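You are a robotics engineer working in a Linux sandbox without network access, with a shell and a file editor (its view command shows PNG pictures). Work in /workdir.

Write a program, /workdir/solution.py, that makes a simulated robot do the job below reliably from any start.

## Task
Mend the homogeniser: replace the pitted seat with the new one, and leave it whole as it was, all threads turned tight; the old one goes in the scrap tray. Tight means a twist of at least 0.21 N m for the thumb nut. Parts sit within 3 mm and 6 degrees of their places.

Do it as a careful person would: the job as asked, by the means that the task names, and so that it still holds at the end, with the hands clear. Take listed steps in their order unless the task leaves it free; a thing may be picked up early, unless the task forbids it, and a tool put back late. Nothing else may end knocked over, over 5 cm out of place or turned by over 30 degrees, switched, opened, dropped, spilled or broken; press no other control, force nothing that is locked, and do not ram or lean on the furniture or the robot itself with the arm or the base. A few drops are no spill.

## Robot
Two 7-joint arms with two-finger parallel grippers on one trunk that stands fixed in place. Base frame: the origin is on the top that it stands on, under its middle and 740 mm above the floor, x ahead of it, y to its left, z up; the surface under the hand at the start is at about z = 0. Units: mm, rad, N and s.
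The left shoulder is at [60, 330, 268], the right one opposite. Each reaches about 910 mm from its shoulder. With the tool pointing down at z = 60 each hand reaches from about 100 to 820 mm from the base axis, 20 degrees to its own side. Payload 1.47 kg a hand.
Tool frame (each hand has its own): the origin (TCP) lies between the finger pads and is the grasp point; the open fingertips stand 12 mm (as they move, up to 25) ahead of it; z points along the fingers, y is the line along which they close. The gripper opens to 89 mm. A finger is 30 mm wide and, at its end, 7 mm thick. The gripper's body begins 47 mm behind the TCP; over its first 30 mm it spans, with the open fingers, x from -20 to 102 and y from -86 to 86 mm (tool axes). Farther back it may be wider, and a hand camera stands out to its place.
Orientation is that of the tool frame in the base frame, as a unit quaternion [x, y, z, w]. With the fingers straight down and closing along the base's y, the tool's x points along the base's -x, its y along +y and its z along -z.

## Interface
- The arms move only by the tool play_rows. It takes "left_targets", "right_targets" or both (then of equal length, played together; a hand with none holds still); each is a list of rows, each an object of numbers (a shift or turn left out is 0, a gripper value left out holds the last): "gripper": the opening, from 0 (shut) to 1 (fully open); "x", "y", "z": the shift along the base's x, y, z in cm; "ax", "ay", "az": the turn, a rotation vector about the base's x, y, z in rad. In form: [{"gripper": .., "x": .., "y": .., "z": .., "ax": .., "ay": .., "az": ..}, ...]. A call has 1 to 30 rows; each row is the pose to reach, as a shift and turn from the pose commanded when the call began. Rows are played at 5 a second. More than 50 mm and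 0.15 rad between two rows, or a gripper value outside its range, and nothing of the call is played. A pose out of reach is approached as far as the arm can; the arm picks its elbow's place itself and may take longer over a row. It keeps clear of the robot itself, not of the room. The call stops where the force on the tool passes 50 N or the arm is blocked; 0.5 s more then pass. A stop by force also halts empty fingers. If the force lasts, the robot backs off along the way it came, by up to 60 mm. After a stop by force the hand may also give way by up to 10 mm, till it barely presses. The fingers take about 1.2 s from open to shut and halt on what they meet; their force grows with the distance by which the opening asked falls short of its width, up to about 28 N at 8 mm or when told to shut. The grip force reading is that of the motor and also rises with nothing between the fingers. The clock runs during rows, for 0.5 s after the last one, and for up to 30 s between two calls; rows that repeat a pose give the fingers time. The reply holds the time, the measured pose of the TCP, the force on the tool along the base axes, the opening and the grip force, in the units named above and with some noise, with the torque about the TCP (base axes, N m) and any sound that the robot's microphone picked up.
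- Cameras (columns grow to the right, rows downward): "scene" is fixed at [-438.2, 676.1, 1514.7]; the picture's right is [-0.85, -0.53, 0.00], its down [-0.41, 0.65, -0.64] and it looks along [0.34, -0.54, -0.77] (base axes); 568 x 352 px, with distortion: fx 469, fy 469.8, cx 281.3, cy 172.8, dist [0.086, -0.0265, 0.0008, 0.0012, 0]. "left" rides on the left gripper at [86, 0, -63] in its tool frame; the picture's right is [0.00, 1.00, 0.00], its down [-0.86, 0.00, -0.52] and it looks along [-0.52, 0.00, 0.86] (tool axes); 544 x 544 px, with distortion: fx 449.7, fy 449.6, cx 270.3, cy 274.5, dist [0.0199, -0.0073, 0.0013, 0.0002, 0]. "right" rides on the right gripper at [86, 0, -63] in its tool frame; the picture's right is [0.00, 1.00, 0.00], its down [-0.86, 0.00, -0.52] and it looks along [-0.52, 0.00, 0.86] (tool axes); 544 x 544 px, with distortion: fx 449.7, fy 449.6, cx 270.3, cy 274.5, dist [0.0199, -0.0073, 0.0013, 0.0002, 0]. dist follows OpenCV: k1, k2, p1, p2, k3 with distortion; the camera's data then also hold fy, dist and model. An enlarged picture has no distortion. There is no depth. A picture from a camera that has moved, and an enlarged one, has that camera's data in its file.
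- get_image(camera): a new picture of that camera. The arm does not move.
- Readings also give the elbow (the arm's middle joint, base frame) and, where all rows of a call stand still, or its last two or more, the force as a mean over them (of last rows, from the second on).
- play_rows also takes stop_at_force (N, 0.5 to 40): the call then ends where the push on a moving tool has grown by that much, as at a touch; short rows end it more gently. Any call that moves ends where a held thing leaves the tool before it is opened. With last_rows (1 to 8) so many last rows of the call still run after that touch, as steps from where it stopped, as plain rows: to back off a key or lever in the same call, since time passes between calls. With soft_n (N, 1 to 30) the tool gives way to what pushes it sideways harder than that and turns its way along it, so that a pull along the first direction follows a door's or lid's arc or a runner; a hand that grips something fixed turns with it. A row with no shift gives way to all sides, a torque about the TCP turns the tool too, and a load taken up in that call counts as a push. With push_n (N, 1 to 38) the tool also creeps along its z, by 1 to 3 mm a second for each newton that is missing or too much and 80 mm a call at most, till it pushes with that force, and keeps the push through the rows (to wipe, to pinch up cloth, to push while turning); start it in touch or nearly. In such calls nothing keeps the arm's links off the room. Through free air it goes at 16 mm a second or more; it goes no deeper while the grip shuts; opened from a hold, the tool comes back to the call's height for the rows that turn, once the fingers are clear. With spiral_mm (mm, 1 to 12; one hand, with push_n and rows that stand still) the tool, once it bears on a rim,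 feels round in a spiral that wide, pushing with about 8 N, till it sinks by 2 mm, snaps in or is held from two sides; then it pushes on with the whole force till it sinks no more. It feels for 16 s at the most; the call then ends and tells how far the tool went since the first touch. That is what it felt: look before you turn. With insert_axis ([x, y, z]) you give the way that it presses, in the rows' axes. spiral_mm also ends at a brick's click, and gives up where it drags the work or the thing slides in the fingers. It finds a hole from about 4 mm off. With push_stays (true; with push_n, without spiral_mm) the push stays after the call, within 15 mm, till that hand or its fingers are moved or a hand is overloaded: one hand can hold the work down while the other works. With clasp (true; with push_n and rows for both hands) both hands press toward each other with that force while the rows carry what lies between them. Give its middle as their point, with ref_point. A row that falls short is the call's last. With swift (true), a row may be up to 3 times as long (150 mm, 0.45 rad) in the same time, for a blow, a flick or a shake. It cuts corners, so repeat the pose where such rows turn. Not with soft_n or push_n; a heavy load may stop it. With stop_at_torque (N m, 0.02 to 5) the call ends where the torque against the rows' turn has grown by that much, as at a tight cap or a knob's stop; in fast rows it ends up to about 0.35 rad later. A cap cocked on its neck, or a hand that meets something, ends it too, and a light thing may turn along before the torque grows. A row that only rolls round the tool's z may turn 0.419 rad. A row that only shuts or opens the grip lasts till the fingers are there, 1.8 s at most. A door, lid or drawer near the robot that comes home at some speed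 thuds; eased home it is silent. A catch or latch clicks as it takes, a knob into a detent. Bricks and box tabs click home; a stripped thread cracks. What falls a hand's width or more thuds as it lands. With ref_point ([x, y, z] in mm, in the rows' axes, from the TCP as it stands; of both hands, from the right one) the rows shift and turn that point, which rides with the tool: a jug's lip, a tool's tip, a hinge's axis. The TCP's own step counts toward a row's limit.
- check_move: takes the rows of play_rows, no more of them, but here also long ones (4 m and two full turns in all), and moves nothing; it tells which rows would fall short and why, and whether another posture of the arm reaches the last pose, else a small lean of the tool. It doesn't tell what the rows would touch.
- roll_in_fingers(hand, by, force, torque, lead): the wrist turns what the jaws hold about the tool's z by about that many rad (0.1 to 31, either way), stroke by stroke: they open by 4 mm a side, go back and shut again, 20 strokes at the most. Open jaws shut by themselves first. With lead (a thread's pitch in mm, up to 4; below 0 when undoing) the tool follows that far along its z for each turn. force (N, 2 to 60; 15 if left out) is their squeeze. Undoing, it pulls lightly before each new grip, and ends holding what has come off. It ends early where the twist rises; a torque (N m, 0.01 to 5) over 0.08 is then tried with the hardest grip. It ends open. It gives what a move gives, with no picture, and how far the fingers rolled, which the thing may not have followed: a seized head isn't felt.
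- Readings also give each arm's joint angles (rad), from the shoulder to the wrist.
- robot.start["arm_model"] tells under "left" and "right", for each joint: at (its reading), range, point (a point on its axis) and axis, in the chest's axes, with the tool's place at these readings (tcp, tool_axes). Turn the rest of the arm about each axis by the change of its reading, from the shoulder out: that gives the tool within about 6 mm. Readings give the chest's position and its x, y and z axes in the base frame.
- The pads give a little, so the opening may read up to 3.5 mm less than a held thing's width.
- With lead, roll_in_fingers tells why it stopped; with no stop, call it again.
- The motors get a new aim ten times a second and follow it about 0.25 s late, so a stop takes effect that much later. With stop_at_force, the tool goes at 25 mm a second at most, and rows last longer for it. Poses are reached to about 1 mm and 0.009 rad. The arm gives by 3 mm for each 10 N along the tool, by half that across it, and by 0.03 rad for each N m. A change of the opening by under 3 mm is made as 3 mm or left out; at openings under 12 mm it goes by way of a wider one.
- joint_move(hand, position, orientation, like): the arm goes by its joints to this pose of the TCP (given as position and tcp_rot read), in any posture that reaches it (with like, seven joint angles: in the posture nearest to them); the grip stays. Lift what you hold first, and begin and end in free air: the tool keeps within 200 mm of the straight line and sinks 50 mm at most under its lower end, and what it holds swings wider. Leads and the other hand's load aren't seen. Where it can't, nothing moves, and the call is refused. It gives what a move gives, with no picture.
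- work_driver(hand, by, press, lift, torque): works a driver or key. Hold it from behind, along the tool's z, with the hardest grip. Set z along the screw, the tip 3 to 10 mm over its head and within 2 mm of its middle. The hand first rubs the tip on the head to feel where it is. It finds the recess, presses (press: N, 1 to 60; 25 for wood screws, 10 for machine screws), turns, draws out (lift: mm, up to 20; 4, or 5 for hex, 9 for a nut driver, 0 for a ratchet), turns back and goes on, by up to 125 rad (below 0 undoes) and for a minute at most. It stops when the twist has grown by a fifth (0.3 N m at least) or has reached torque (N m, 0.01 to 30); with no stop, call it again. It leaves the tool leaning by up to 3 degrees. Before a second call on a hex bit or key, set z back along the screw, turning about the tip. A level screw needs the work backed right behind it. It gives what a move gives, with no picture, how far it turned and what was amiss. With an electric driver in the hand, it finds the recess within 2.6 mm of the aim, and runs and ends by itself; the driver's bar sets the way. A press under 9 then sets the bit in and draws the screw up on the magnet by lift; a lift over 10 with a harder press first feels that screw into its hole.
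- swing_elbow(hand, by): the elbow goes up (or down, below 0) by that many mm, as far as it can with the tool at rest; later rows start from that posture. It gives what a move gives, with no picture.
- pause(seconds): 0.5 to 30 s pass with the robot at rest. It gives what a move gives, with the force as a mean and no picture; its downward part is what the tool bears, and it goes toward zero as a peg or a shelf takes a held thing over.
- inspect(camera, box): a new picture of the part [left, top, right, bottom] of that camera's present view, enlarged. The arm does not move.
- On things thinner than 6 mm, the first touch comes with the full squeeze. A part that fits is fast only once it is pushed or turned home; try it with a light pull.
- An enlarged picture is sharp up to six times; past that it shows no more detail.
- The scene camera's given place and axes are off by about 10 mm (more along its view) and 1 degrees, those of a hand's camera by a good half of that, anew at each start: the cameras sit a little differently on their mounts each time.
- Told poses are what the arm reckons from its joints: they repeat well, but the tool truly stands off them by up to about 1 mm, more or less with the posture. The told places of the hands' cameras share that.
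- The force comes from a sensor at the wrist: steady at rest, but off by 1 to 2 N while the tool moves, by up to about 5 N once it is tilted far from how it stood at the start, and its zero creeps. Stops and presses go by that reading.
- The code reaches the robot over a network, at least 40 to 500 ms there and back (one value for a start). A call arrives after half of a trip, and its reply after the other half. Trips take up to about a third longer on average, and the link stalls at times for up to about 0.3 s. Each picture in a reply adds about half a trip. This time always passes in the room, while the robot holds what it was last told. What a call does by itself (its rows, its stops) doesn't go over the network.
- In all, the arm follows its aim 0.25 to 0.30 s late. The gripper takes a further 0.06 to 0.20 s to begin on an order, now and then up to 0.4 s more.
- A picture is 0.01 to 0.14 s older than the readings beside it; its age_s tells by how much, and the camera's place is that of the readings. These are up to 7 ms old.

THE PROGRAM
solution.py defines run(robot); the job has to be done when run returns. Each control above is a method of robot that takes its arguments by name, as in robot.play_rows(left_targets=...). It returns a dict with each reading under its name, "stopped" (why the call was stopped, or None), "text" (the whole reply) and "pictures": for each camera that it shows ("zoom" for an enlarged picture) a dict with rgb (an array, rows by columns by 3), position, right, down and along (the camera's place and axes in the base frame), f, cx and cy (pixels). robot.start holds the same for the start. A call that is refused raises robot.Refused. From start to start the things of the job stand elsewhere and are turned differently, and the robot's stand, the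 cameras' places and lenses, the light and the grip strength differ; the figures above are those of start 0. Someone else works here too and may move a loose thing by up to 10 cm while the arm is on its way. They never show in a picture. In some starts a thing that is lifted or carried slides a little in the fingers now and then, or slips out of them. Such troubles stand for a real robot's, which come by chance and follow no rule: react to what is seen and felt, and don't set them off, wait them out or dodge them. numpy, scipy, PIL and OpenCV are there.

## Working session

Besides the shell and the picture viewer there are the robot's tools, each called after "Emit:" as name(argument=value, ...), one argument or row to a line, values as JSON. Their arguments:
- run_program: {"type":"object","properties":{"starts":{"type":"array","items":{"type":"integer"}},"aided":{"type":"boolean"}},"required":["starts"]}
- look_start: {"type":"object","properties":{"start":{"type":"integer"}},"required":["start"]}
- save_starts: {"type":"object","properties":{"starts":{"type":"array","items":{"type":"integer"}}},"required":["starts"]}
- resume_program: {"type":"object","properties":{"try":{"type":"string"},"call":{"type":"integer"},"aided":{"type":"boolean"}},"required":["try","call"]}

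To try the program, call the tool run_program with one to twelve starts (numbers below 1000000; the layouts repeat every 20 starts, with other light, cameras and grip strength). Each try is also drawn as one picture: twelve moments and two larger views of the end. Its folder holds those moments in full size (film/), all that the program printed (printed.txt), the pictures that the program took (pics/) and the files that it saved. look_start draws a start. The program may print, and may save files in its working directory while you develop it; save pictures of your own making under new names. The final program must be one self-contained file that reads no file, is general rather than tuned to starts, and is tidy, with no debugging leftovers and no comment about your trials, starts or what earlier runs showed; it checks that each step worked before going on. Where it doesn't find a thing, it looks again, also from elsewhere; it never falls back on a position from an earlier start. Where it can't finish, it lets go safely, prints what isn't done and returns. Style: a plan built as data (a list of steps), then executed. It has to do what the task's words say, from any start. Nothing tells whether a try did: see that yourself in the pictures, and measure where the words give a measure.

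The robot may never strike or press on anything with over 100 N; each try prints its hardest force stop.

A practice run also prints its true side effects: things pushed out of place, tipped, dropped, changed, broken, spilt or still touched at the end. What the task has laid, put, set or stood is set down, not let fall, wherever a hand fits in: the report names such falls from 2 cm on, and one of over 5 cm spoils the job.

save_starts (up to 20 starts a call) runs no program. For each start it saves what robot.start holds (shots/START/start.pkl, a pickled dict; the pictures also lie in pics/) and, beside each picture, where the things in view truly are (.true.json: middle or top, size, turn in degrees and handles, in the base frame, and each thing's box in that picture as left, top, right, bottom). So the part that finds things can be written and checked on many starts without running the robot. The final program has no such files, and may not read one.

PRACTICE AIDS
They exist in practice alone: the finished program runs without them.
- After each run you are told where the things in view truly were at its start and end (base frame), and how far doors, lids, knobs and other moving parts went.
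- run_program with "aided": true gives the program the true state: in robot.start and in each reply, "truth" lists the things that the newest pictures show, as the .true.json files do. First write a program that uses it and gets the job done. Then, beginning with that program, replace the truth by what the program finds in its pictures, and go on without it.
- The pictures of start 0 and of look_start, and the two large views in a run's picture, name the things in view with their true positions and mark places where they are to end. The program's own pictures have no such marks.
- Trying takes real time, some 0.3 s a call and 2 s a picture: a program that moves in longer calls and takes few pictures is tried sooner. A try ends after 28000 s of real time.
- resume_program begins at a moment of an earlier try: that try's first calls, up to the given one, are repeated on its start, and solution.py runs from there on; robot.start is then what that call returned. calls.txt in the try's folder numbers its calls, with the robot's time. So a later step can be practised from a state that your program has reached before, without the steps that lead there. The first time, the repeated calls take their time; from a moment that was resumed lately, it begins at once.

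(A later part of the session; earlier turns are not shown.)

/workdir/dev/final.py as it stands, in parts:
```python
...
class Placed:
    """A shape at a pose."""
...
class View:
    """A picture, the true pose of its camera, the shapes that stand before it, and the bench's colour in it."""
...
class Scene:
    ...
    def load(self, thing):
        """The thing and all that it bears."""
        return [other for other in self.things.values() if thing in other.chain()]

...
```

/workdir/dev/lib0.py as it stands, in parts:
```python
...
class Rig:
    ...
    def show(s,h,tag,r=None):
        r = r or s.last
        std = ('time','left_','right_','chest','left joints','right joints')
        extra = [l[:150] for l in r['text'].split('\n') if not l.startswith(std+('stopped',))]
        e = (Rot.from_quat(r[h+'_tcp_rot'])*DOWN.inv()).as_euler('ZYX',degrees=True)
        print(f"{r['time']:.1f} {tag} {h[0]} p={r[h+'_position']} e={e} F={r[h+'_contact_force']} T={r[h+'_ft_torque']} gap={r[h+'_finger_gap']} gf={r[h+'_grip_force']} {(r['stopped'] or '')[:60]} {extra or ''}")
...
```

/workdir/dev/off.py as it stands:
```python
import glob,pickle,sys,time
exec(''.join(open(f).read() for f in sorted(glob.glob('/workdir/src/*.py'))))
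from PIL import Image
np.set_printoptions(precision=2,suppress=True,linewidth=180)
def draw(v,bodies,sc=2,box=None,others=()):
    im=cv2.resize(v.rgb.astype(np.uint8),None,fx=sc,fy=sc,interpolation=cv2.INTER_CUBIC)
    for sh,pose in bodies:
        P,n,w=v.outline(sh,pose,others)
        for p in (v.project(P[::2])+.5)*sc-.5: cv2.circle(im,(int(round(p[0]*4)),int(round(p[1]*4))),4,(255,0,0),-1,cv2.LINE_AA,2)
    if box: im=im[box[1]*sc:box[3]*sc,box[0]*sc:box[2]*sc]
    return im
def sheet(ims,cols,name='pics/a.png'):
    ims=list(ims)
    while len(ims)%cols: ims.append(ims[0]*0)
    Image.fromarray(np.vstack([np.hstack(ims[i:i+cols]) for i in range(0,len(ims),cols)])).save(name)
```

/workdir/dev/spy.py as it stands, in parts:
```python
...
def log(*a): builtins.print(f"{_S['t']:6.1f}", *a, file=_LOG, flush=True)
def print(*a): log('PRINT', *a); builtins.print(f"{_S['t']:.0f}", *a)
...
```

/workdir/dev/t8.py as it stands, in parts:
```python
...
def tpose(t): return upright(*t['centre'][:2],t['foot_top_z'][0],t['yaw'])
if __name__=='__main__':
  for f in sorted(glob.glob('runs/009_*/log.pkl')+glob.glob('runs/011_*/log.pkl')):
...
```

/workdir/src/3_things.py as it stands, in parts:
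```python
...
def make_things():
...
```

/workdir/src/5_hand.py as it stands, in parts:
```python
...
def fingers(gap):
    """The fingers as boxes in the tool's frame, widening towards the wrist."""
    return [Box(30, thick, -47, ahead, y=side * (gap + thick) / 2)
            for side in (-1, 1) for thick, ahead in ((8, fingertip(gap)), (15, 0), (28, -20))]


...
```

Emit:
run_program(
  starts=[16,17],
  aided=true,
)

```text
start 16: the program ran to its end; ended at 634 s after 284 calls; force stops 0; side effects: none; picture: runs/013_start16/film.png
truly, at the start (base frame, mm): homogeniser block middle [234.0, -141.0, 61.0], turned -119.0 degrees; new seat middle [344.0, 163.0, 13.0], turned -89.0 degrees; valve guide middle [234.0, -141.0, 44.0], turned -119.0 degrees; valve plunger middle [234.0, -141.0, 77.0], turned -119.0 degrees; valve spring middle [234.0, -141.0, 82.0], turned -119.0 degrees; yoke middle [235.0, -141.0, 100.0], turned -119.0 degrees; thumb nut middle [254.0, -106.0, 114.0], turned -119.0 degrees; thumb nut middle [215.0, -176.0, 114.0], turned -119.0 degrees; scrap top [391.0, -604.0, 4.0], turned -67.0 degrees; scrap tray middle [391.0, -604.0, 9.0], turned -67.0 degrees; leaflet middle [529.0, -238.0, 133.0], turned -81.0 degrees; spares tray middle [352.0, 163.0, 9.0], turned -89.0 degrees
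truly, at the end (base frame, mm): homogeniser block middle [234.0, -141.0, 61.0], turned -119.0 degrees; new seat middle [344.0, 163.0, 13.0], turned -89.0 degrees; valve guide middle [201.0, 42.0, 14.0], turned -119.0 degrees; valve plunger middle [201.0, 42.0, 43.0], turned -119.0 degrees; valve spring middle [201.0, 42.0, 48.0], turned -119.0 degrees; yoke middle [301.0, 21.0, 6.0], turned -119.0 degrees; thumb nut middle [321.0, -237.0, 9.0], turned 151.0 degrees; thumb nut middle [283.0, -300.0, 9.0], turned -3.0 degrees; pitted seat middle [234.0, -141.0, 33.0], turned -119.0 degrees; scrap top [391.0, -604.0, 4.0], turned -67.0 degrees; scrap tray middle [391.0, -604.0, 9.0], turned -67.0 degrees
477 scrap pitted seat: the scrap tray is not where it seemed to be
515 scrap pitted seat: the scrap tray is not where it seemed to be
549 scrap pitted seat: the scrap tray is not where it seemed to be
590 scrap pitted seat: the scrap tray is not where it seemed to be
626 scrap pitted seat: the scrap tray is not where it seemed to be
634 Not done: scrap pitted seat; fit new seat; fit guide; fit plunger; fit spring; fit yoke; fit second nut; fit first nut; run_down first nut; run_down second nut; tighten second nut; tighten first nut; tighten second nut; inspect yoke first nut second nut

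start 17: the program ran to its end; ended at 540 s after 221 calls; force stops 0; side effects: none; picture: runs/013_start17/film.png
truly, at the start (base frame, mm): homogeniser block middle [124.0, -27.0, 61.0], turned -92.0 degrees; valve guide middle [124.0, -27.0, 44.0], turned -92.0 degrees; valve plunger middle [124.0, -27.0, 77.0], turned -92.0 degrees; valve spring middle [124.0, -27.0, 82.0], turned -92.0 degrees; yoke middle [124.0, -27.0, 100.0], turned -92.0 degrees; thumb nut middle [125.0, 13.0, 114.0], turned -92.0 degrees; thumb nut middle [123.0, -67.0, 114.0], turned -92.0 degrees; scrap top [343.0, -158.0, 4.0], turned -113.0 degrees; leaflet middle [537.0, 259.0, 133.0], turned -102.0 degrees; scrap tray middle [343.0, -158.0, 9.0], turned -113.0 degrees; wipes pack middle [585.0, -270.0, 38.0], turned -90.0 degrees
truly, at the end (base frame, mm): homogeniser block middle [124.0, -28.0, 61.0], turned -92.0 degrees; valve guide middle [124.0, -28.0, 44.0], turned -92.0 degrees; valve plunger middle [124.0, -28.0, 77.0], turned -92.0 degrees; valve spring middle [124.0, -28.0, 82.0], turned -92.0 degrees; yoke middle [283.0, 15.0, 6.0], turned -92.0 degrees; thumb nut middle [188.0, 92.0, 9.0], turned -31.0 degrees; thumb nut middle [241.0, -79.0, 9.0], turned 141.0 degrees; scrap top [343.0, -158.0, 4.0], turned -113.0 degrees; glove pack middle [585.0, 670.0, 38.0], turned -90.0 degrees; folded blue t-shirt middle [99.0, -662.0, 29.0], turned -89.0 degrees
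380 unscrew second nut: the right hand could not go on (out of reach)
381 free hand : the right hand could not go on (out of reach)
382 free hand : the right hand could not go on (out of reach)
382 free hand : the right hand could not go on (out of reach)
383 free hand : the right hand could not go on (out of reach)
384 free hand : the right hand could not go on (out of reach)
391 unscrew second nut: the second nut slipped out of the fingers
467 take off guide: the fingers met something on their way to the guide
482 take off guide: the fingers met something on their way to the guide
497 take off guide: the fingers met something on their way to the guide
512 take off guide: the fingers met something on their way to the guide
528 take off guide: the fingers met something on their way to the guide
540 Not done: take_off guide; scrap pitted seat; fit new seat; fit guide; fit plunger; fit spring; fit yoke; fit second nut; fit first nut; run_down first nut; run_down second nut; tighten second nut; tighten first nut; tighten second nut; inspect yoke first nut second nut
```

```bash
cd /workdir && grep -v "  #" runs/013_start16/log.txt | cut -c1-150 | head -120
```

```text
   0.0 STEP survey cpu 1
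  19.1   look 0
  23.7   look 1
  32.2   look 2
  36.8   look 3
  36.8     see block 0.78 (236.5,-141.6,-7.2 y61.5 t0.3) err [ 2.3 -0.4 -7.7] true yaw -119.0 tilt 0 
  36.8     see block 0.39 (486.7,-384.5,-9.8 y-79.1 t0.2) err [ 252.5 -243.5  -10.3] true yaw -119.0 tilt 0 
  36.8     see block 0.88 (230.8,-139.6,-14.6 y61.4 t0.6) err [ -3.    2.  -15.1] true yaw -119.0 tilt 0 
  36.8     see block 0.49 (253.7,514.7,33.7 y-89.2 t2.5) err [ 22.2 654.7  33.1] true yaw -119.0 tilt 0 
  36.8     see scrap tray 0.00   
  36.8     see scrap tray 0.63 (392.0,-603.0,-13.3 y-65.9 t0.4) err [  1.    1.1 -13.3] true yaw -67.0 tilt 0 
  36.8     see scrap tray 0.00   
  36.8     see scrap tray 0.00   
  36.8     see spares tray 0.54 (351.8,163.0,-16.7 y-87.8 t0.2) err [ -0.2  -0.  -16.7] true yaw -89.0 tilt 0 
  36.8     see spares tray 0.00   
  36.8     see spares tray 0.60 (345.0,166.9,-5.3 y-87.7 t0.1) err [-7.   3.9 -5.3] true yaw -89.0 tilt 0 
  36.8     see spares tray 0.55 (346.5,176.4,-5.6 y-88.9 t0.1) err [-5.5 13.4 -5.6] true yaw -89.0 tilt 0 
  36.8 STEP calibrate farther cpu 16
  60.0   look 4
  60.0     see block 0.86 (235.6,-126.8,-10.4 y61.5 t0.4) err [  1.3  14.  -10.9] true yaw -119.0 tilt 0 
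  65.2   look 5
  65.2     see block 0.78 (222.7,-134.7,-10.7 y61.5 t0.4) err [-11.1   5.9 -11.2] true yaw -119.0 tilt 0 
  69.1   look 6
  69.1     see block 0.80 (228.5,-128.0,-10.6 y61.5 t0.3) err [ -5.5  12.7 -11.1] true yaw -119.0 tilt 0 
  75.6   look 7
  75.6     see block 0.84 (247.7,-134.3,-10.5 y61.5 t0.5) err [ 13.2   6.8 -11. ] true yaw -119.0 tilt 0 
  79.7   look 8
  79.7     see block 0.85 (239.3,-127.6,-11.0 y61.5 t0.4) err [  4.9  13.2 -11.5] true yaw -119.0 tilt 0 
  79.7 mount left [  3.58  -4.61 -15.63   0.17   0.05   0.68] (235.2,-140.4,0.0 y60.9 t0.0)
  79.7 STEP calibrate nearer cpu 20
  96.0   look 9
  96.0     see block 0.81 (230.8,-140.9,-6.6 y61.6 t0.2) err [-3.   0.  -7.1] true yaw -119.0 tilt 0 
 101.3   look 10
 101.3     see block 0.74 (233.0,-145.9,-7.2 y61.6 t0.2) err [-0.9 -4.6 -7.7] true yaw -119.0 tilt 0 
 105.2   look 11
 105.2     see block 0.72 (231.3,-143.1,-7.1 y61.5 t0.2) err [-2.5 -2.1 -7.6] true yaw -119.0 tilt 0 
 111.6   look 12
 111.6     see block 0.70 (233.7,-137.0,-7.3 y61.7 t0.1) err [-0.3  3.9 -7.8] true yaw -119.0 tilt 0 
 115.7   look 13
 115.7     see block 0.79 (230.6,-139.9,-7.6 y61.7 t0.2) err [-3.2  1.  -8.1] true yaw -119.0 tilt 0 
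 115.7 mount right [ 4.19  1.58 -7.68  0.06 -0.23  0.68] (235.5,-141.6,0.0 y60.9 t0.0)
 115.7 STEP unscrew first nut cpu 23
 119.4   look 14
 119.4     see block 0.82 (235.4,-141.9,0.0 y60.9 t0.0) err [ 1.4 -0.9 -0.5] true yaw -119.0 tilt 0 
 119.4     see first nut 0.60 (254.8,-106.9,105.1 y60.9 t0.0) err [ 0.8 -0.9 -0.4] true yaw -119.0 tilt 0 
 241.2   look 15
 241.2     see first nut 0.77 (320.9,-240.6,29.6 y71.0 t1.1) err [ 0.9 -1.7 -0.9] true yaw 151.0 tilt 0 HELD
 248.8   look 16
 248.8     see first nut 0.73 (321.9,-237.6,-0.0 y70.8 t0.0) err [ 0.9 -0.6 -0.5] true yaw 151.0 tilt 0 
 248.8 STEP unscrew second nut cpu 24
 251.3   look 17
 251.3     see block 0.88 (235.3,-142.1,0.0 y61.0 t0.0) err [ 1.3 -1.1 -0.5] true yaw -119.0 tilt 0 
 251.3     see second nut 0.87 (215.8,-177.1,105.4 y61.0 t0.0) err [ 0.8 -1.1 -0.1] true yaw -119.0 tilt 0 
 376.3   look 18
 376.3     see second nut 0.83 (279.3,-299.8,29.6 y-6.6 t1.0) err [-0.8  0.2 -0.9] true yaw -3.0 tilt 0 HELD
 383.8   look 19
 383.8     see second nut 0.79 (283.0,-301.2,-0.0 y-6.8 t0.0) err [-0.  -1.2 -0.5] true yaw -3.0 tilt 0 
 383.8 STEP take_off yoke cpu 25
 388.5   look 20
 388.5     see block 0.86 (235.4,-141.7,0.0 y61.0 t0.0) err [ 1.4 -0.7 -0.5] true yaw -119.0 tilt 0 
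 388.5     see yoke 0.82 (235.4,-141.7,93.5 y60.9 t0.2) err [ 0.5 -0.7 -0.5] true yaw -119.0 tilt 0 
 401.9   look 21
 401.9     see yoke 0.86 (300.9,18.4,29.9 y61.0 t0.1) err [ 0.9 -1.6 -0.1] true yaw -119.0 tilt 0 HELD
 409.5   look 22
 409.5     see yoke 0.53 (302.4,20.1,0.0 y60.9 t0.0) err [ 1.4 -0.9  0. ] true yaw -119.0 tilt 0 
 409.5 STEP take_off guide cpu 26
 412.6   look 23
 412.6     see block 0.88 (235.5,-141.9,0.0 y61.1 t0.0) err [ 1.5 -0.9 -0.5] true yaw -119.0 tilt 0 
 412.6     see guide 0.96 (235.4,-142.0,29.3 y61.0 t0.1) err [ 1.4 -1.  -0.7] true yaw -119.0 tilt 0 
 430.8   look 24
 430.8     see guide 0.82 (200.0,38.4,29.9 y61.0 t0.2) err [ 1.  -1.6 -1.1] true yaw -119.0 tilt 0 HELD
 438.6   look 25
 438.6     see guide 0.69 (202.5,40.8,-0.0 y61.2 t0.0) err [ 1.5 -1.2 -0. ] true yaw -119.0 tilt 0 
 438.6 STEP scrap pitted seat cpu 28
 450.8   look 26
 450.8     see scrap tray 0.44 (390.6,-604.3,0.0 y-66.6 t0.0) err [-0.4 -0.3  0. ] true yaw -67.0 tilt 0 
 450.8     see scrap tray 0.53 (389.1,-605.2,-4.6 y-66.1 t1.5) err [-1.8 -1.4 -4.6] true yaw -67.0 tilt 0 
 452.6   look 27
 452.6     see scrap tray 0.45 (390.5,-604.3,-0.0 y-66.6 t0.0) err [-0.5 -0.3 -0. ] true yaw -67.0 tilt 0 
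 452.6     see scrap tray 0.42 (401.8,-598.8,-5.0 y-66.5 t0.7) err [10.8  5.1 -5. ] true yaw -67.0 tilt 0 
 454.5   look 28
 454.5     see scrap tray 0.42 (391.9,-606.5,-0.0 y-66.6 t0.0) err [ 0.9 -2.5 -0. ] true yaw -67.0 tilt 0 
 454.5     see scrap tray 0.34 (398.2,-621.2,-0.6 y-66.5 t0.1) err [  7.2 -17.2  -0.6] true yaw -67.0 tilt 0 
 460.3   look 29
 460.3     see scrap tray 0.51 (398.8,-618.9,-10.4 y-66.5 t0.0) err [  7.8 -14.9 -10.4] true yaw -67.0 tilt 0 
 466.0   look 30
 466.0     see scrap tray 0.40 (392.6,-608.2,0.0 y-66.5 t0.0) err [ 1.6 -4.2  0. ] true yaw -67.0 tilt 0 
 466.0     see scrap tray 0.39 (378.6,-617.8,0.7 y-156.3 t0.7) err [-12.4 -13.9   0.7] true yaw -67.0 tilt 0 
 471.7   look 31
 471.7     see scrap tray 0.51 (386.3,-590.5,-10.5 y-66.6 t0.0) err [ -4.7  13.5 -10.5] true yaw -67.0 tilt 0 
 477.2   look 32
 477.2     see scrap tray 0.46 (392.7,-601.3,0.0 y-66.6 t0.0) err [1.7 2.7 0. ] true yaw -67.0 tilt 0 
 477.2     see scrap tray 0.48 (383.7,-618.7,-3.3 y-156.5 t0.7) err [ -7.2 -14.7  -3.3] true yaw -67.0 tilt 0 
 477.2 PRINT scrap pitted seat: the scrap tray is not where it seemed to be
 477.2 STEP free_hand cpu 33
 479.9 STEP scrap pitted seat cpu 33
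 485.6   look 33
 485.6     see scrap tray 0.44 (384.0,-615.7,-0.0 y-156.6 t0.0) err [ -7.  -11.7  -0. ] true yaw -67.0 tilt 0 
 485.6     see scrap tray 0.55 (387.8,-600.8,-4.7 y113.6 t1.0) err [-3.1  3.3 -4.7] true yaw -67.0 tilt 0 
 492.2   look 34
 492.2     see scrap tray 0.48 (390.9,-604.6,-0.0 y113.4 t0.0) err [-0.1 -0.6 -0. ] true yaw -67.0 tilt 0 
 492.2     see scrap tray 0.41 (404.5,-609.7,1.4 y23.3 t0.5) err [13.5 -5.8  1.4] true yaw -67.0 tilt 0 
 498.9   look 35
 498.9     see scrap tray 0.33 (406.2,-606.5,-0.0 y23.9 t0.0) err [15.2 -2.5 -0. ] true yaw -67.0 tilt 0 
 498.9     see scrap tray 0.35 (384.1,-620.5,-6.7 y23.3 t0.9) err [ -6.7 -16.4  -6.7] true yaw -67.0 tilt 0 
 502.3   look 36
 502.3     see scrap tray 0.56 (380.9,-611.0,-8.7 y-66.7 t0.0) err [-10.1  -7.   -8.7] true yaw -67.0 tilt 0 
 507.8   look 37
 507.8     see scrap tray 0.42 (390.8,-604.2,-0.0 y-66.7 t0.0) err [-0.2 -0.2 -0. ] true yaw -67.0 tilt 0 
 507.8     see scrap tray 0.47 (394.6,-621.8,1.8 y-66.5 t0.0) err [  3.6 -17.8   1.8] true yaw -67.0 tilt 0 
 509.6   look 38
 509.6     see scrap tray 0.45 (394.3,-612.6,-0.0 y-66.6 t0.0) err [ 3.3 -8.6 -0. ] true yaw -67.0 tilt 0 
 509.6     see scrap tray 0.35 (404.6,-639.3,-6.9 y-66.5 t0.1) err [ 13.6 -35.3  -6.9] true yaw -67.0 tilt 0 
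 515.4   look 39
 515.4     see scrap tray 0.44 (381.5,-583.0,0.9 y-66.5 t0.0) err [-9.5 21.   0.9] true yaw -67.0 tilt 0 
 515.4 PRINT scrap pitted seat: the scrap tray is not where it seemed to be
 515.4 STEP free_hand cpu 39
 517.9 STEP scrap pitted seat cpu 39
 522.6   look 40
 522.6     see scrap tray 0.35 (385.6,-591.8,-0.0 y-66.5 t0.0) err [-5.4 12.2 -0. ] true yaw -67.0 tilt 0 
```

```bash
cd /workdir && grep -n "mount" runs/013_start17/log.txt; awk '$1>352 && $1<470' runs/013_start17/log.txt | cut -c1-330 | head -70
```

```text
44:  85.5 mount right [ 0.84 -0.23 -4.19  0.79  0.23  0.76] (124.3,-29.2,0.0 y-91.9 t0.0)
61: 109.5 mount right [ 0.29 -0.22 -4.15  0.82  0.36  0.55] (124.3,-29.0,0.0 y-91.7 t0.0)
 374.3   #149 r roll0 [125.3, 11.1, 147.0] h-78 F[0.1, -0.1, -0.3] Tz-0.02 g29.9 it has come off its thread and is still held ['fingers rolled: -8.727', 'strokes: 4']
 375.3   #150 r play2 [125.2, 11.2, 157.2] h-78 F[0.0, 0.1, -0.2] Tz-0.01 g29.9  
 379.6   #151 r play30 [174.8, 91.0, 80.6] h-78 F[0.2, -0.1, 0.1] Tz-0.02 g29.9  ['right hand out of reach, approached as far as the arm can: row 18 (row 18: joint 1 at its end (1 is at the shoulder); short by 11.0 mm and 0.0 rad)']
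 379.6 PRINT unscrew second nut: the right hand could not go on (out of reach)
 379.6 STEP free_hand cpu 24
 380.6   #152 r play30 [175.2, 91.6, 79.1] h-78 F[0.2, -0.1, -0.2] Tz-0.01 g29.9  ['right hand out of reach, approached as far as the arm can: row 1 (row 1: joint 1 at its end (1 is at the shoulder); short by 12.0 mm and 0.0 rad)']
 380.6 PRINT free hand : the right hand could not go on (out of reach)
 380.6 STEP free_hand cpu 24
 381.5   #153 r play30 [176.8, 91.4, 76.2] h-78 F[-0.1, 0.0, -0.1] Tz0.0 g29.9  ['right hand out of reach, approached as far as the arm can: row 1 (row 1: joint 1 at its end (1 is at the shoulder); short by 12.0 mm and 0.0 rad)']
 381.5 PRINT free hand : the right hand could not go on (out of reach)
 381.5 STEP free_hand cpu 24
 382.4   #154 r play30 [177.9, 92.2, 74.1] h-78 F[-0.3, -0.3, -0.1] Tz0.0 g29.9  ['right hand out of reach, approached as far as the arm can: row 1 (row 1: joint 1 at its end (1 is at the shoulder); short by 10.0 mm and 0.0 rad)']
 382.4 PRINT free hand : the right hand could not go on (out of reach)
 382.4 STEP free_hand cpu 24
 383.3   #155 r play30 [179.5, 93.4, 72.8] h-78 F[0.0, -0.1, -0.1] Tz-0.01 g29.9  ['right hand out of reach, approached as far as the arm can: row 1 (row 1: joint 1 at its end (1 is at the shoulder); short by 20.0 mm and 0.0 rad)']
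 383.3 PRINT free hand : the right hand could not go on (out of reach)
 383.3 STEP free_hand cpu 24
 384.2   #156 r play30 [181.1, 93.6, 70.0] h-79 F[0.1, 0.0, 0.0] Tz-0.01 g29.9  ['right hand out of reach, approached as far as the arm can: row 1 (row 1: joint 1 at its end (1 is at the shoulder); short by 19.0 mm and 0.0 rad)']
 384.2 PRINT free hand : the right hand could not go on (out of reach)
 384.2 STEP unscrew second nut cpu 24
 390.9   #157 r play30 [322.0, 49.9, 52.5] h165 F[0.2, -0.1, 0.0] Tz-0.01 g46.8  
 390.9 PRINT unscrew second nut: the second nut slipped out of the fingers
 390.9 STEP free_hand cpu 25
 392.1   #158 r play1 [322.0, 49.9, 52.5] h165 F[0.3, 0.0, 0.0] Tz0.0 g58.8  
 395.1   #159 r play12 [322.4, 49.4, 189.9] h165 F[0.2, 0.1, 0.0] Tz-0.01 g58.8  
 395.1 STEP unscrew second nut cpu 25
 401.8   #160 r play30 [328.8, -521.9, 374.9] h24 F[-0.2, -0.3, 0.7] Tz-0.01 g58.8  
 403.4   #161 r play5 [330.4, -620.0, 400.1] h0 F[0.1, 0.1, 0.3] Tz-0.01 g58.8  
 410.2   #162 l play30 [324.4, 177.0, 287.2] h-58 F[0.3, -0.3, 0.1] Tz0.0 g47.6  
 414.2   #163 l play17 [322.4, 49.0, 130.9] h-105 F[-0.3, -0.5, 0.4] Tz0.01 g47.6  
 414.2   look 18
 414.2     see second nut 0.00   
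 414.2     see second nut 0.30 (459.3,132.3,0.0 y164.6 t0.0) err [271.3  40.3  -0.5] true yaw -31.0 tilt 0 
 421.4   #165 l play30 [283.5, 49.0, 300.1] h-5 F[-0.1, -0.3, 0.3] Tz0.02 g88.9  
 422.2   #166 l play1 [282.9, 50.0, 299.8] h-0 F[-0.2, -0.2, 0.5] Tz0.02 g88.9  
 422.2   look 19
 422.2     see second nut 0.97 (188.4,86.6,-0.0 y164.6 t0.0) err [ 0.4 -5.4 -0.5] true yaw -31.0 tilt 0 
 427.8   #168 l play22 [188.3, 86.0, 130.8] h-75 F[0.1, -0.2, -0.2] Tz0.01 g46.8  
 427.8   look 20
 427.8     see second nut 0.57 (185.7,92.5,-0.0 y164.6 t0.0) err [-2.3  0.5 -0.5] true yaw -31.0 tilt 0 
 427.8 STEP take_off yoke cpu 26
 431.3   #170 l play12 [124.7, -28.8, 189.6] h-92 F[-0.2, -0.3, 0.1] Tz0.0 g43.7  
 431.3   look 21
 431.3     see block 0.61 (121.0,-23.5,0.0 y-90.9 t0.0) err [-3.   4.5 -0.5] true yaw -92.0 tilt 0 
 431.3     see yoke 0.85 (121.5,-22.9,87.3 y-90.8 t0.3) err [-2.5  4.1 -6.7] true yaw -91.0 tilt 0 
 433.4   #172 l play5 [121.5, -23.0, 190.8] h-91 F[-0.2, -0.9, 0.0] Tz0.01 g43.7  
 434.3   #173 l play2 [121.6, -22.9, 156.4] h-91 F[0.0, -0.5, 0.3] Tz0.0 g43.7  
 437.1   #174 l play11 [121.6, -23.2, 113.9] h-91 F[-0.3, -0.4, 0.0] Tz0.01 g43.7  
 438.5   #175 l play1 [123.1, -23.0, 114.0] h-91 F[3.4, -0.7, 0.0] Tz-0.12 g26.0  
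 440.9   #176 l play9 [121.4, -23.4, 155.6] h-91 F[-0.1, -0.3, -2.1] Tz0.0 g26.0  
 446.8   #177 l play26 [280.6, 19.7, 57.2] h-91 F[-0.2, -0.4, -2.5] Tz0.0 g26.0  
 446.8   look 22
 446.8     see yoke 0.66 (278.3,19.9,30.6 y-90.6 t0.5) err [-1.7  3.8 -6.4] true yaw -91.0 tilt 0 HELD
 448.4   #179 l play3 [283.0, 19.0, 38.2] h-91 F[-0.1, -0.6, -2.3] Tz0.0 g26.0  
 450.2   #180 l play5 [283.1, 19.3, 25.7] h-91 F[-0.1, -0.3, -2.3] Tz0.0 g26.0 stopped in row 5 (left hand): the force on the tool changed by as much as was asked; the c 
 451.4   #181 l play1 [283.1, 19.3, 25.7] h-91 F[0.0, -0.4, 0.0] Tz0.01 g43.7  
 452.8   #182 l play4 [282.9, 19.5, 65.9] h-91 F[-0.3, -0.4, 0.2] Tz-0.01 g43.7  
 454.0   #183 l play3 [279.9, 20.1, 130.0] h-91 F[0.1, -0.3, 0.2] Tz0.0 g43.7  
 454.0   look 23
 454.0     see yoke 0.60 (281.1,16.1,-0.0 y-91.6 t0.0) err [-1.9  1.1 -0. ] true yaw -92.0 tilt 0 
 454.0 STEP take_off guide cpu 27
 457.9   #185 l play15 [120.9, -23.3, 189.8] h-91 F[-0.3, -0.4, 0.2] Tz0.01 g56.4  
 457.9   look 24
 457.9     see block 0.58 (121.1,-23.3,0.0 y-91.0 t0.0) err [-2.9  4.7 -0.5] true yaw -92.0 tilt 0 
 457.9     see guide 0.98 (121.7,-23.0,23.1 y-91.0 t0.4) err [-2.3  4.9 -6.9] true yaw -92.0 tilt 0 
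 460.5   #187 l play7 [121.1, -23.1, 190.0] h-91 F[0.1, -0.5, 0.1] Tz0.01 g56.4  
 461.5   #188 l play2 [122.1, -23.4, 156.0] h-91 F[-0.3, -0.6, 0.2] Tz0.0 g56.4  
 467.0   #189 l play24 [122.1, -24.1, 65.9] h-91 F[-0.2, -0.4, 0.9] Tz0.01 g56.4 stopped in row 24 (left hand): the force on the tool changed by as much as was asked; the  
 467.0 PRINT take off guide: the fingers met something on their way to the guide
 467.0 STEP free_hand cpu 27
```

```bash
cd /workdir && python3 - <<'E'
import pickle,numpy as np
for k in (0,17):
    s=pickle.load(open(f'shots/{k}/start.pkl','rb'))
    m=s['arm_model']
    for h in ('left','right'):
        print(h, {a:b for a,b in m[h].items() if a!='joints'} if isinstance(m[h],dict) else '')
        for j in m[h]['joints']: print('  ',j)
    if k==0: print(s['text'][-900:])
    break
E
grep -h "joint" runs/013_start17/log.txt | cut -c1-300 | head -3; cat runs/*/calls.txt | grep -c check_move
```

```text
left {'at': [0.53617, 0.2138, 0.22096, 1.59663, -0.04765, 1.33588, -2.37749], 'range': [[-3.05433, 3.05433], [-2.02458, 2.05949], [-3.05433, 3.05433], [-0.05236, 3.15905], [-3.05433, 3.05433], [-1.65806, 3.10669], [-3.05433, 3.05433]], 'point': [[60.0, 330.0, 0.0], [60.0, 330.0, 0.0], [113.4, 298.2, 286.4], [150.6, 262.8, 275.5], [406.8, 22.7, 271.3], [406.8, 22.7, 271.3], [461.8, -29.9, 174.3]], 'axis': [[0.0, 0.0, -1.0], [0.5109, 0.8597, 0.0], [-0.1824, 0.1084, -0.9772], [0.6825, 0.7294, -0.0465], [-0.7028, 0.6725, 0.2321], [0.6913, 0.7225, -0.0001], [-0.0004, 0.0006, 1.0]], 'slides': [False, False, False, False, False, False, False], 'tcp': [461.9, -30.0, 24.5], 'tool_axes': [[-1.0, -0.0007, -0.0004], [-0.0007, 1.0, -0.0006], [0.0004, -0.0006, -1.0]]}
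 379.6   #151 r play30 [174.8, 91.0, 80.6] h-78 F[0.2, -0.1, 0.1] Tz-0.02 g29.9  ['right hand out of reach, approached as far as the arm can: row 18 (row 18: joint 1 at its end (1 is at the shoulder); short by 11.0 mm and 0.0 rad)']
 380.6   #152 r play30 [175.2, 91.6, 79.1] h-78 F[0.2, -0.1, -0.2] Tz-0.01 g29.9  ['right hand out of reach, approached as far as the arm can: row 1 (row 1: joint 1 at its end (1 is at the shoulder); short by 12.0 mm and 0.0 rad)']
 381.5   #153 r play30 [176.8, 91.4, 76.2] h-78 F[-0.1, 0.0, -0.1] Tz0.0 g29.9  ['right hand out of reach, approached as far as the arm can: row 1 (row 1: joint 1 at its end (1 is at the shoulder); short by 12.0 mm and 0.0 rad)']
80Traceback (most recent call last):
  File "<stdin>", line 7, in <module>
KeyError: 'joints'
```

```bash
cd /workdir && cat > dev/show.py <<'E'
# show.py RUN cols scale idx...   draws the fits of each look
exec(open('/workdir/dev/off.py').read())
def load(run): return pickle.load(open(f'/workdir/runs/{run}/log.pkl','rb'))
def view_of(e): return View(e['pic'],e['cam'],[Placed(b,e['tool']) for b in fingers(e['gap'])],e['white'])
if __name__=='__main__':
    L=load(sys.argv[1]); T=make_things(); ims=[]; sc=float(sys.argv[3])
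    for i in sys.argv[4:]:
        raw=i.endswith('r'); i=int(i.rstrip('r')); e=L[i]; v=view_of(e)
        im=draw(v,[] if raw else [(T[n].shapes,p) for n,p,s in e['fits'] if p is not None],2)
        im=cv2.resize(im,None,fx=sc/2,fy=sc/2,interpolation=cv2.INTER_AREA)
        cv2.putText(im,f"{i} {e['tag']} "+' '.join(f'{s:.2f}' for n,p,s in e['fits'][:4]),(4,14),0,0.5,(255,255,0),1); ims.append(im)
    sheet(ims,int(sys.argv[2]))
E
python3 dev/show.py 013_start16 2 1.6 26r 26 22 14
```

```text
(no output)
```

View /workdir/pics/a.png

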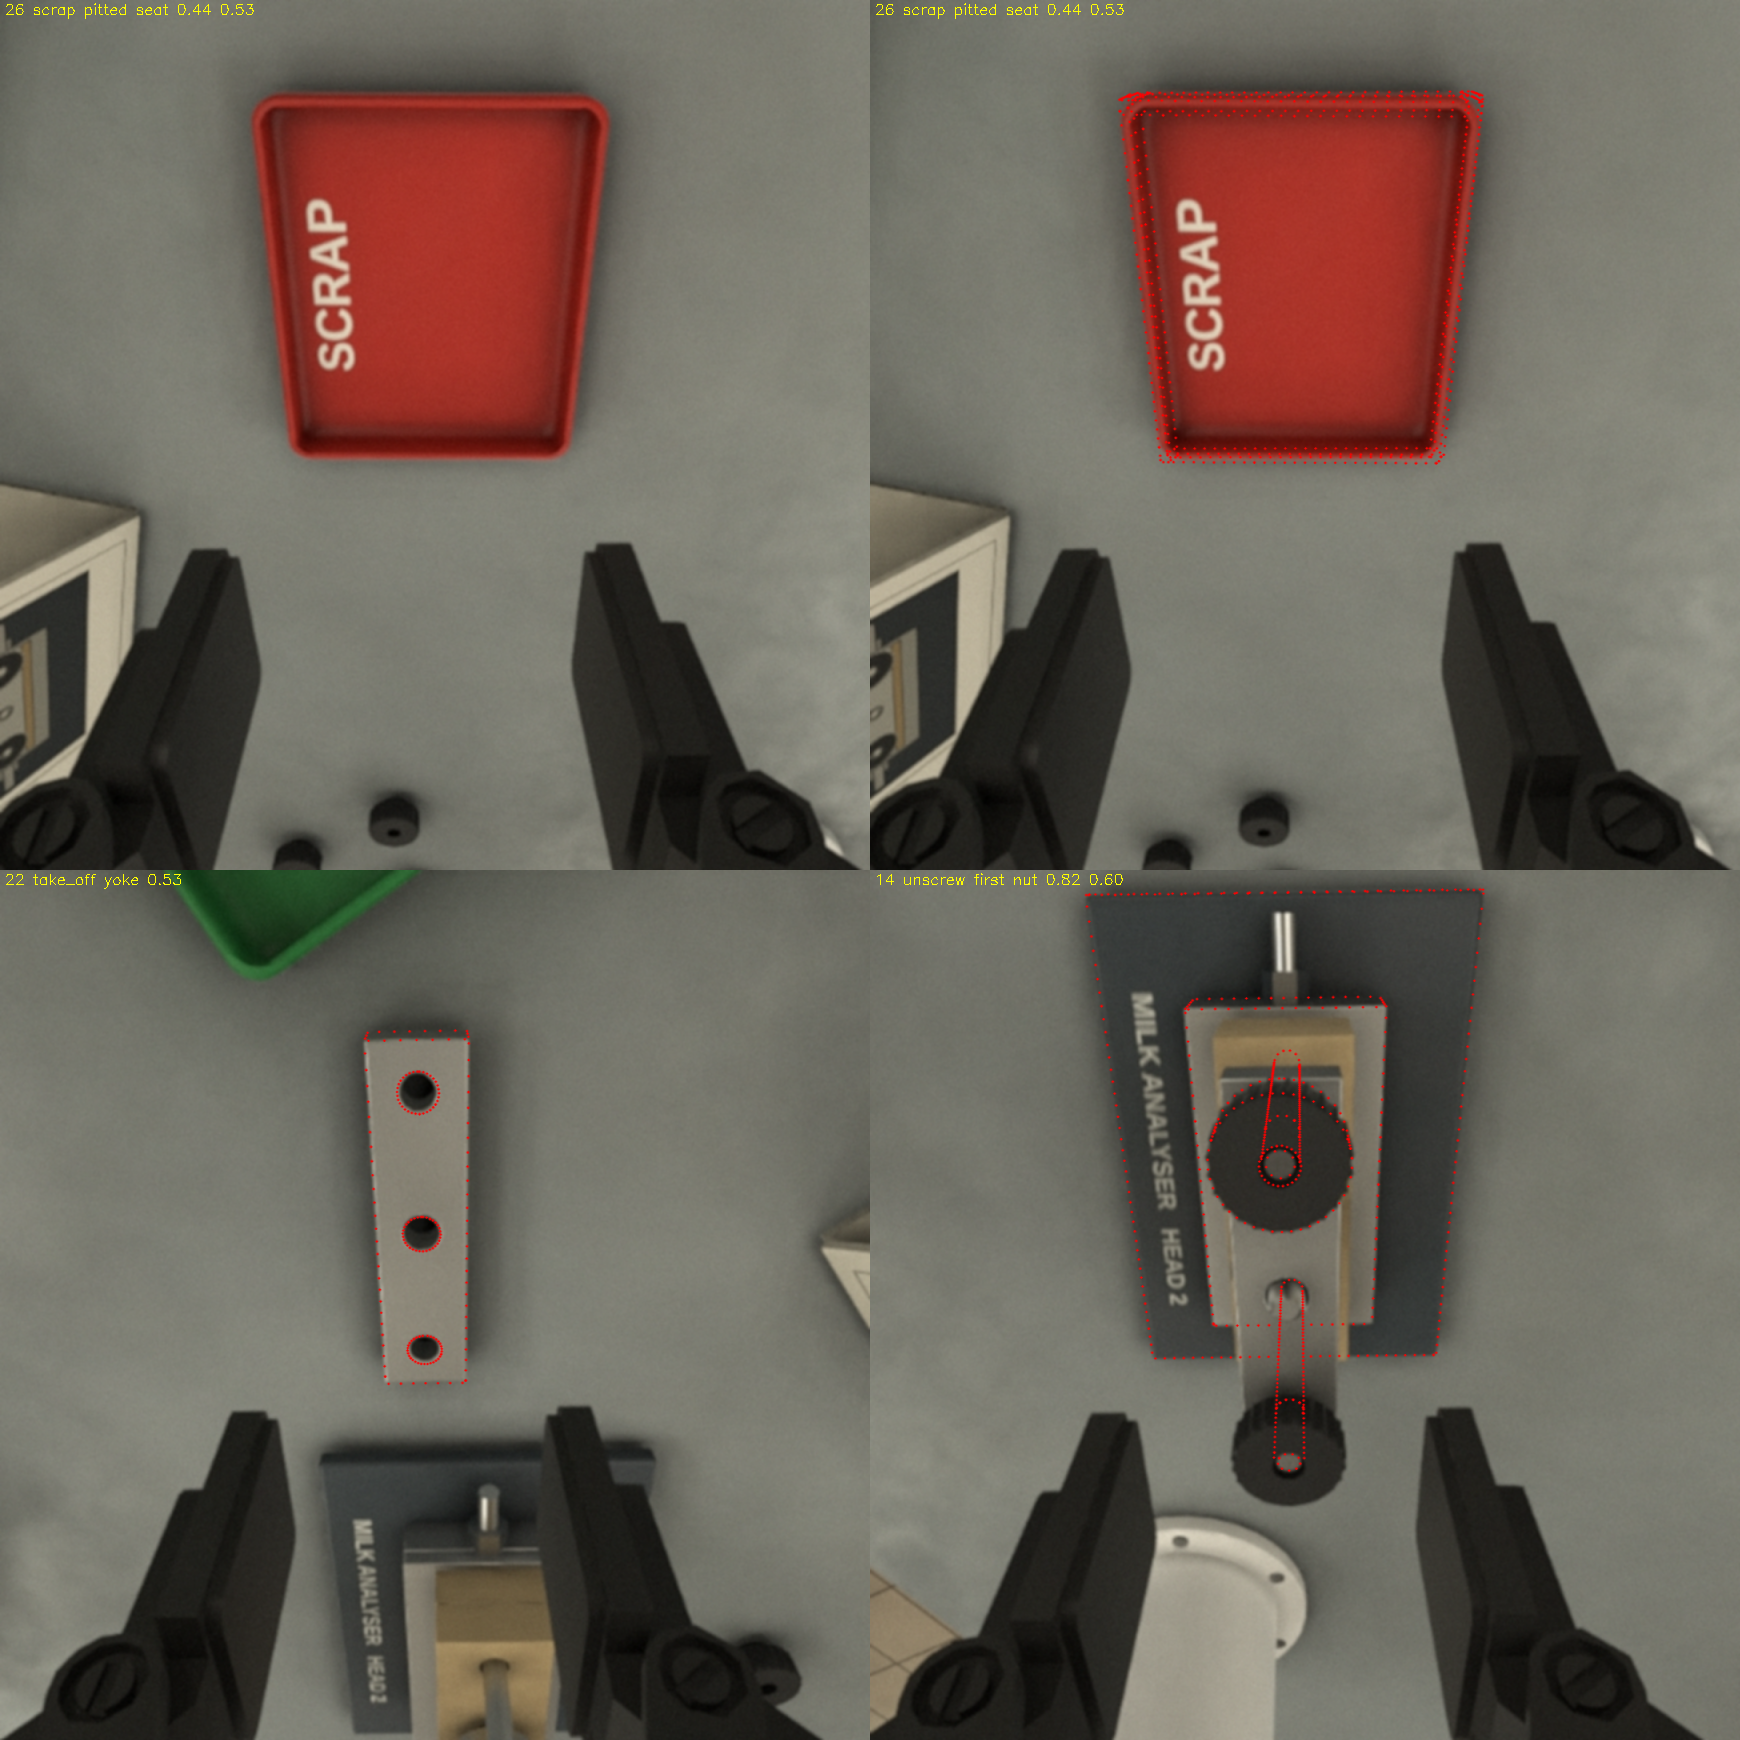

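```bash
cd /workdir && python3 - <<'E'
import pickle,numpy as np
for k in (0,17):
    s=pickle.load(open(f'shots/{k}/start.pkl','rb'))
    m=s['arm_model']['right']; print(m['range'],m['at'],m['point'])
E
sed -n 149,152p runs/013_start17/calls.txt | cut -c1-400; python3 dev/show.py 013_start17 3 1 14 15 16 17 19 21
```

```text
[[-3.05433, 3.05433], [-2.02458, 2.05949], [-3.05433, 3.05433], [-0.05236, 3.15905], [-3.05433, 3.05433], [-1.65806, 3.10669], [-3.05433, 3.05433]] [-1.05784, -0.51016, 0.48066, 2.09771, 0.22951, 1.50727, 2.49757] [[60.0, -330.0, 0.0], [60.0, -330.0, 0.0], [-10.2, -205.3, 255.7], [30.9, -228.8, 278.5], [318.3, -423.4, 331.7], [318.3, -423.4, 331.7], [379.0, -469.0, 234.6]]
[[-3.05433, 3.05433], [-2.02458, 2.05949], [-3.05433, 3.05433], [-0.05236, 3.15905], [-3.05433, 3.05433], [-1.65806, 3.10669], [-3.05433, 3.05433]] [1.2535, -0.92747, -0.6709, 2.21779, -0.52726, 1.71147, -2.41309] [[60.0, -330.0, 0.0], [60.0, -330.0, 0.0], [-13.1, -552.7, 175.8], [25.6, -539.5, 208.7], [297.6, -348.7, 322.5], [297.6, -348.7, 322.5], [354.2, -298.3, 225.4]]
149 374.3 s roll_in_fingers
150 375.3 s play_rows
151 379.6 s play_rows
152 380.6 s play_rows
```

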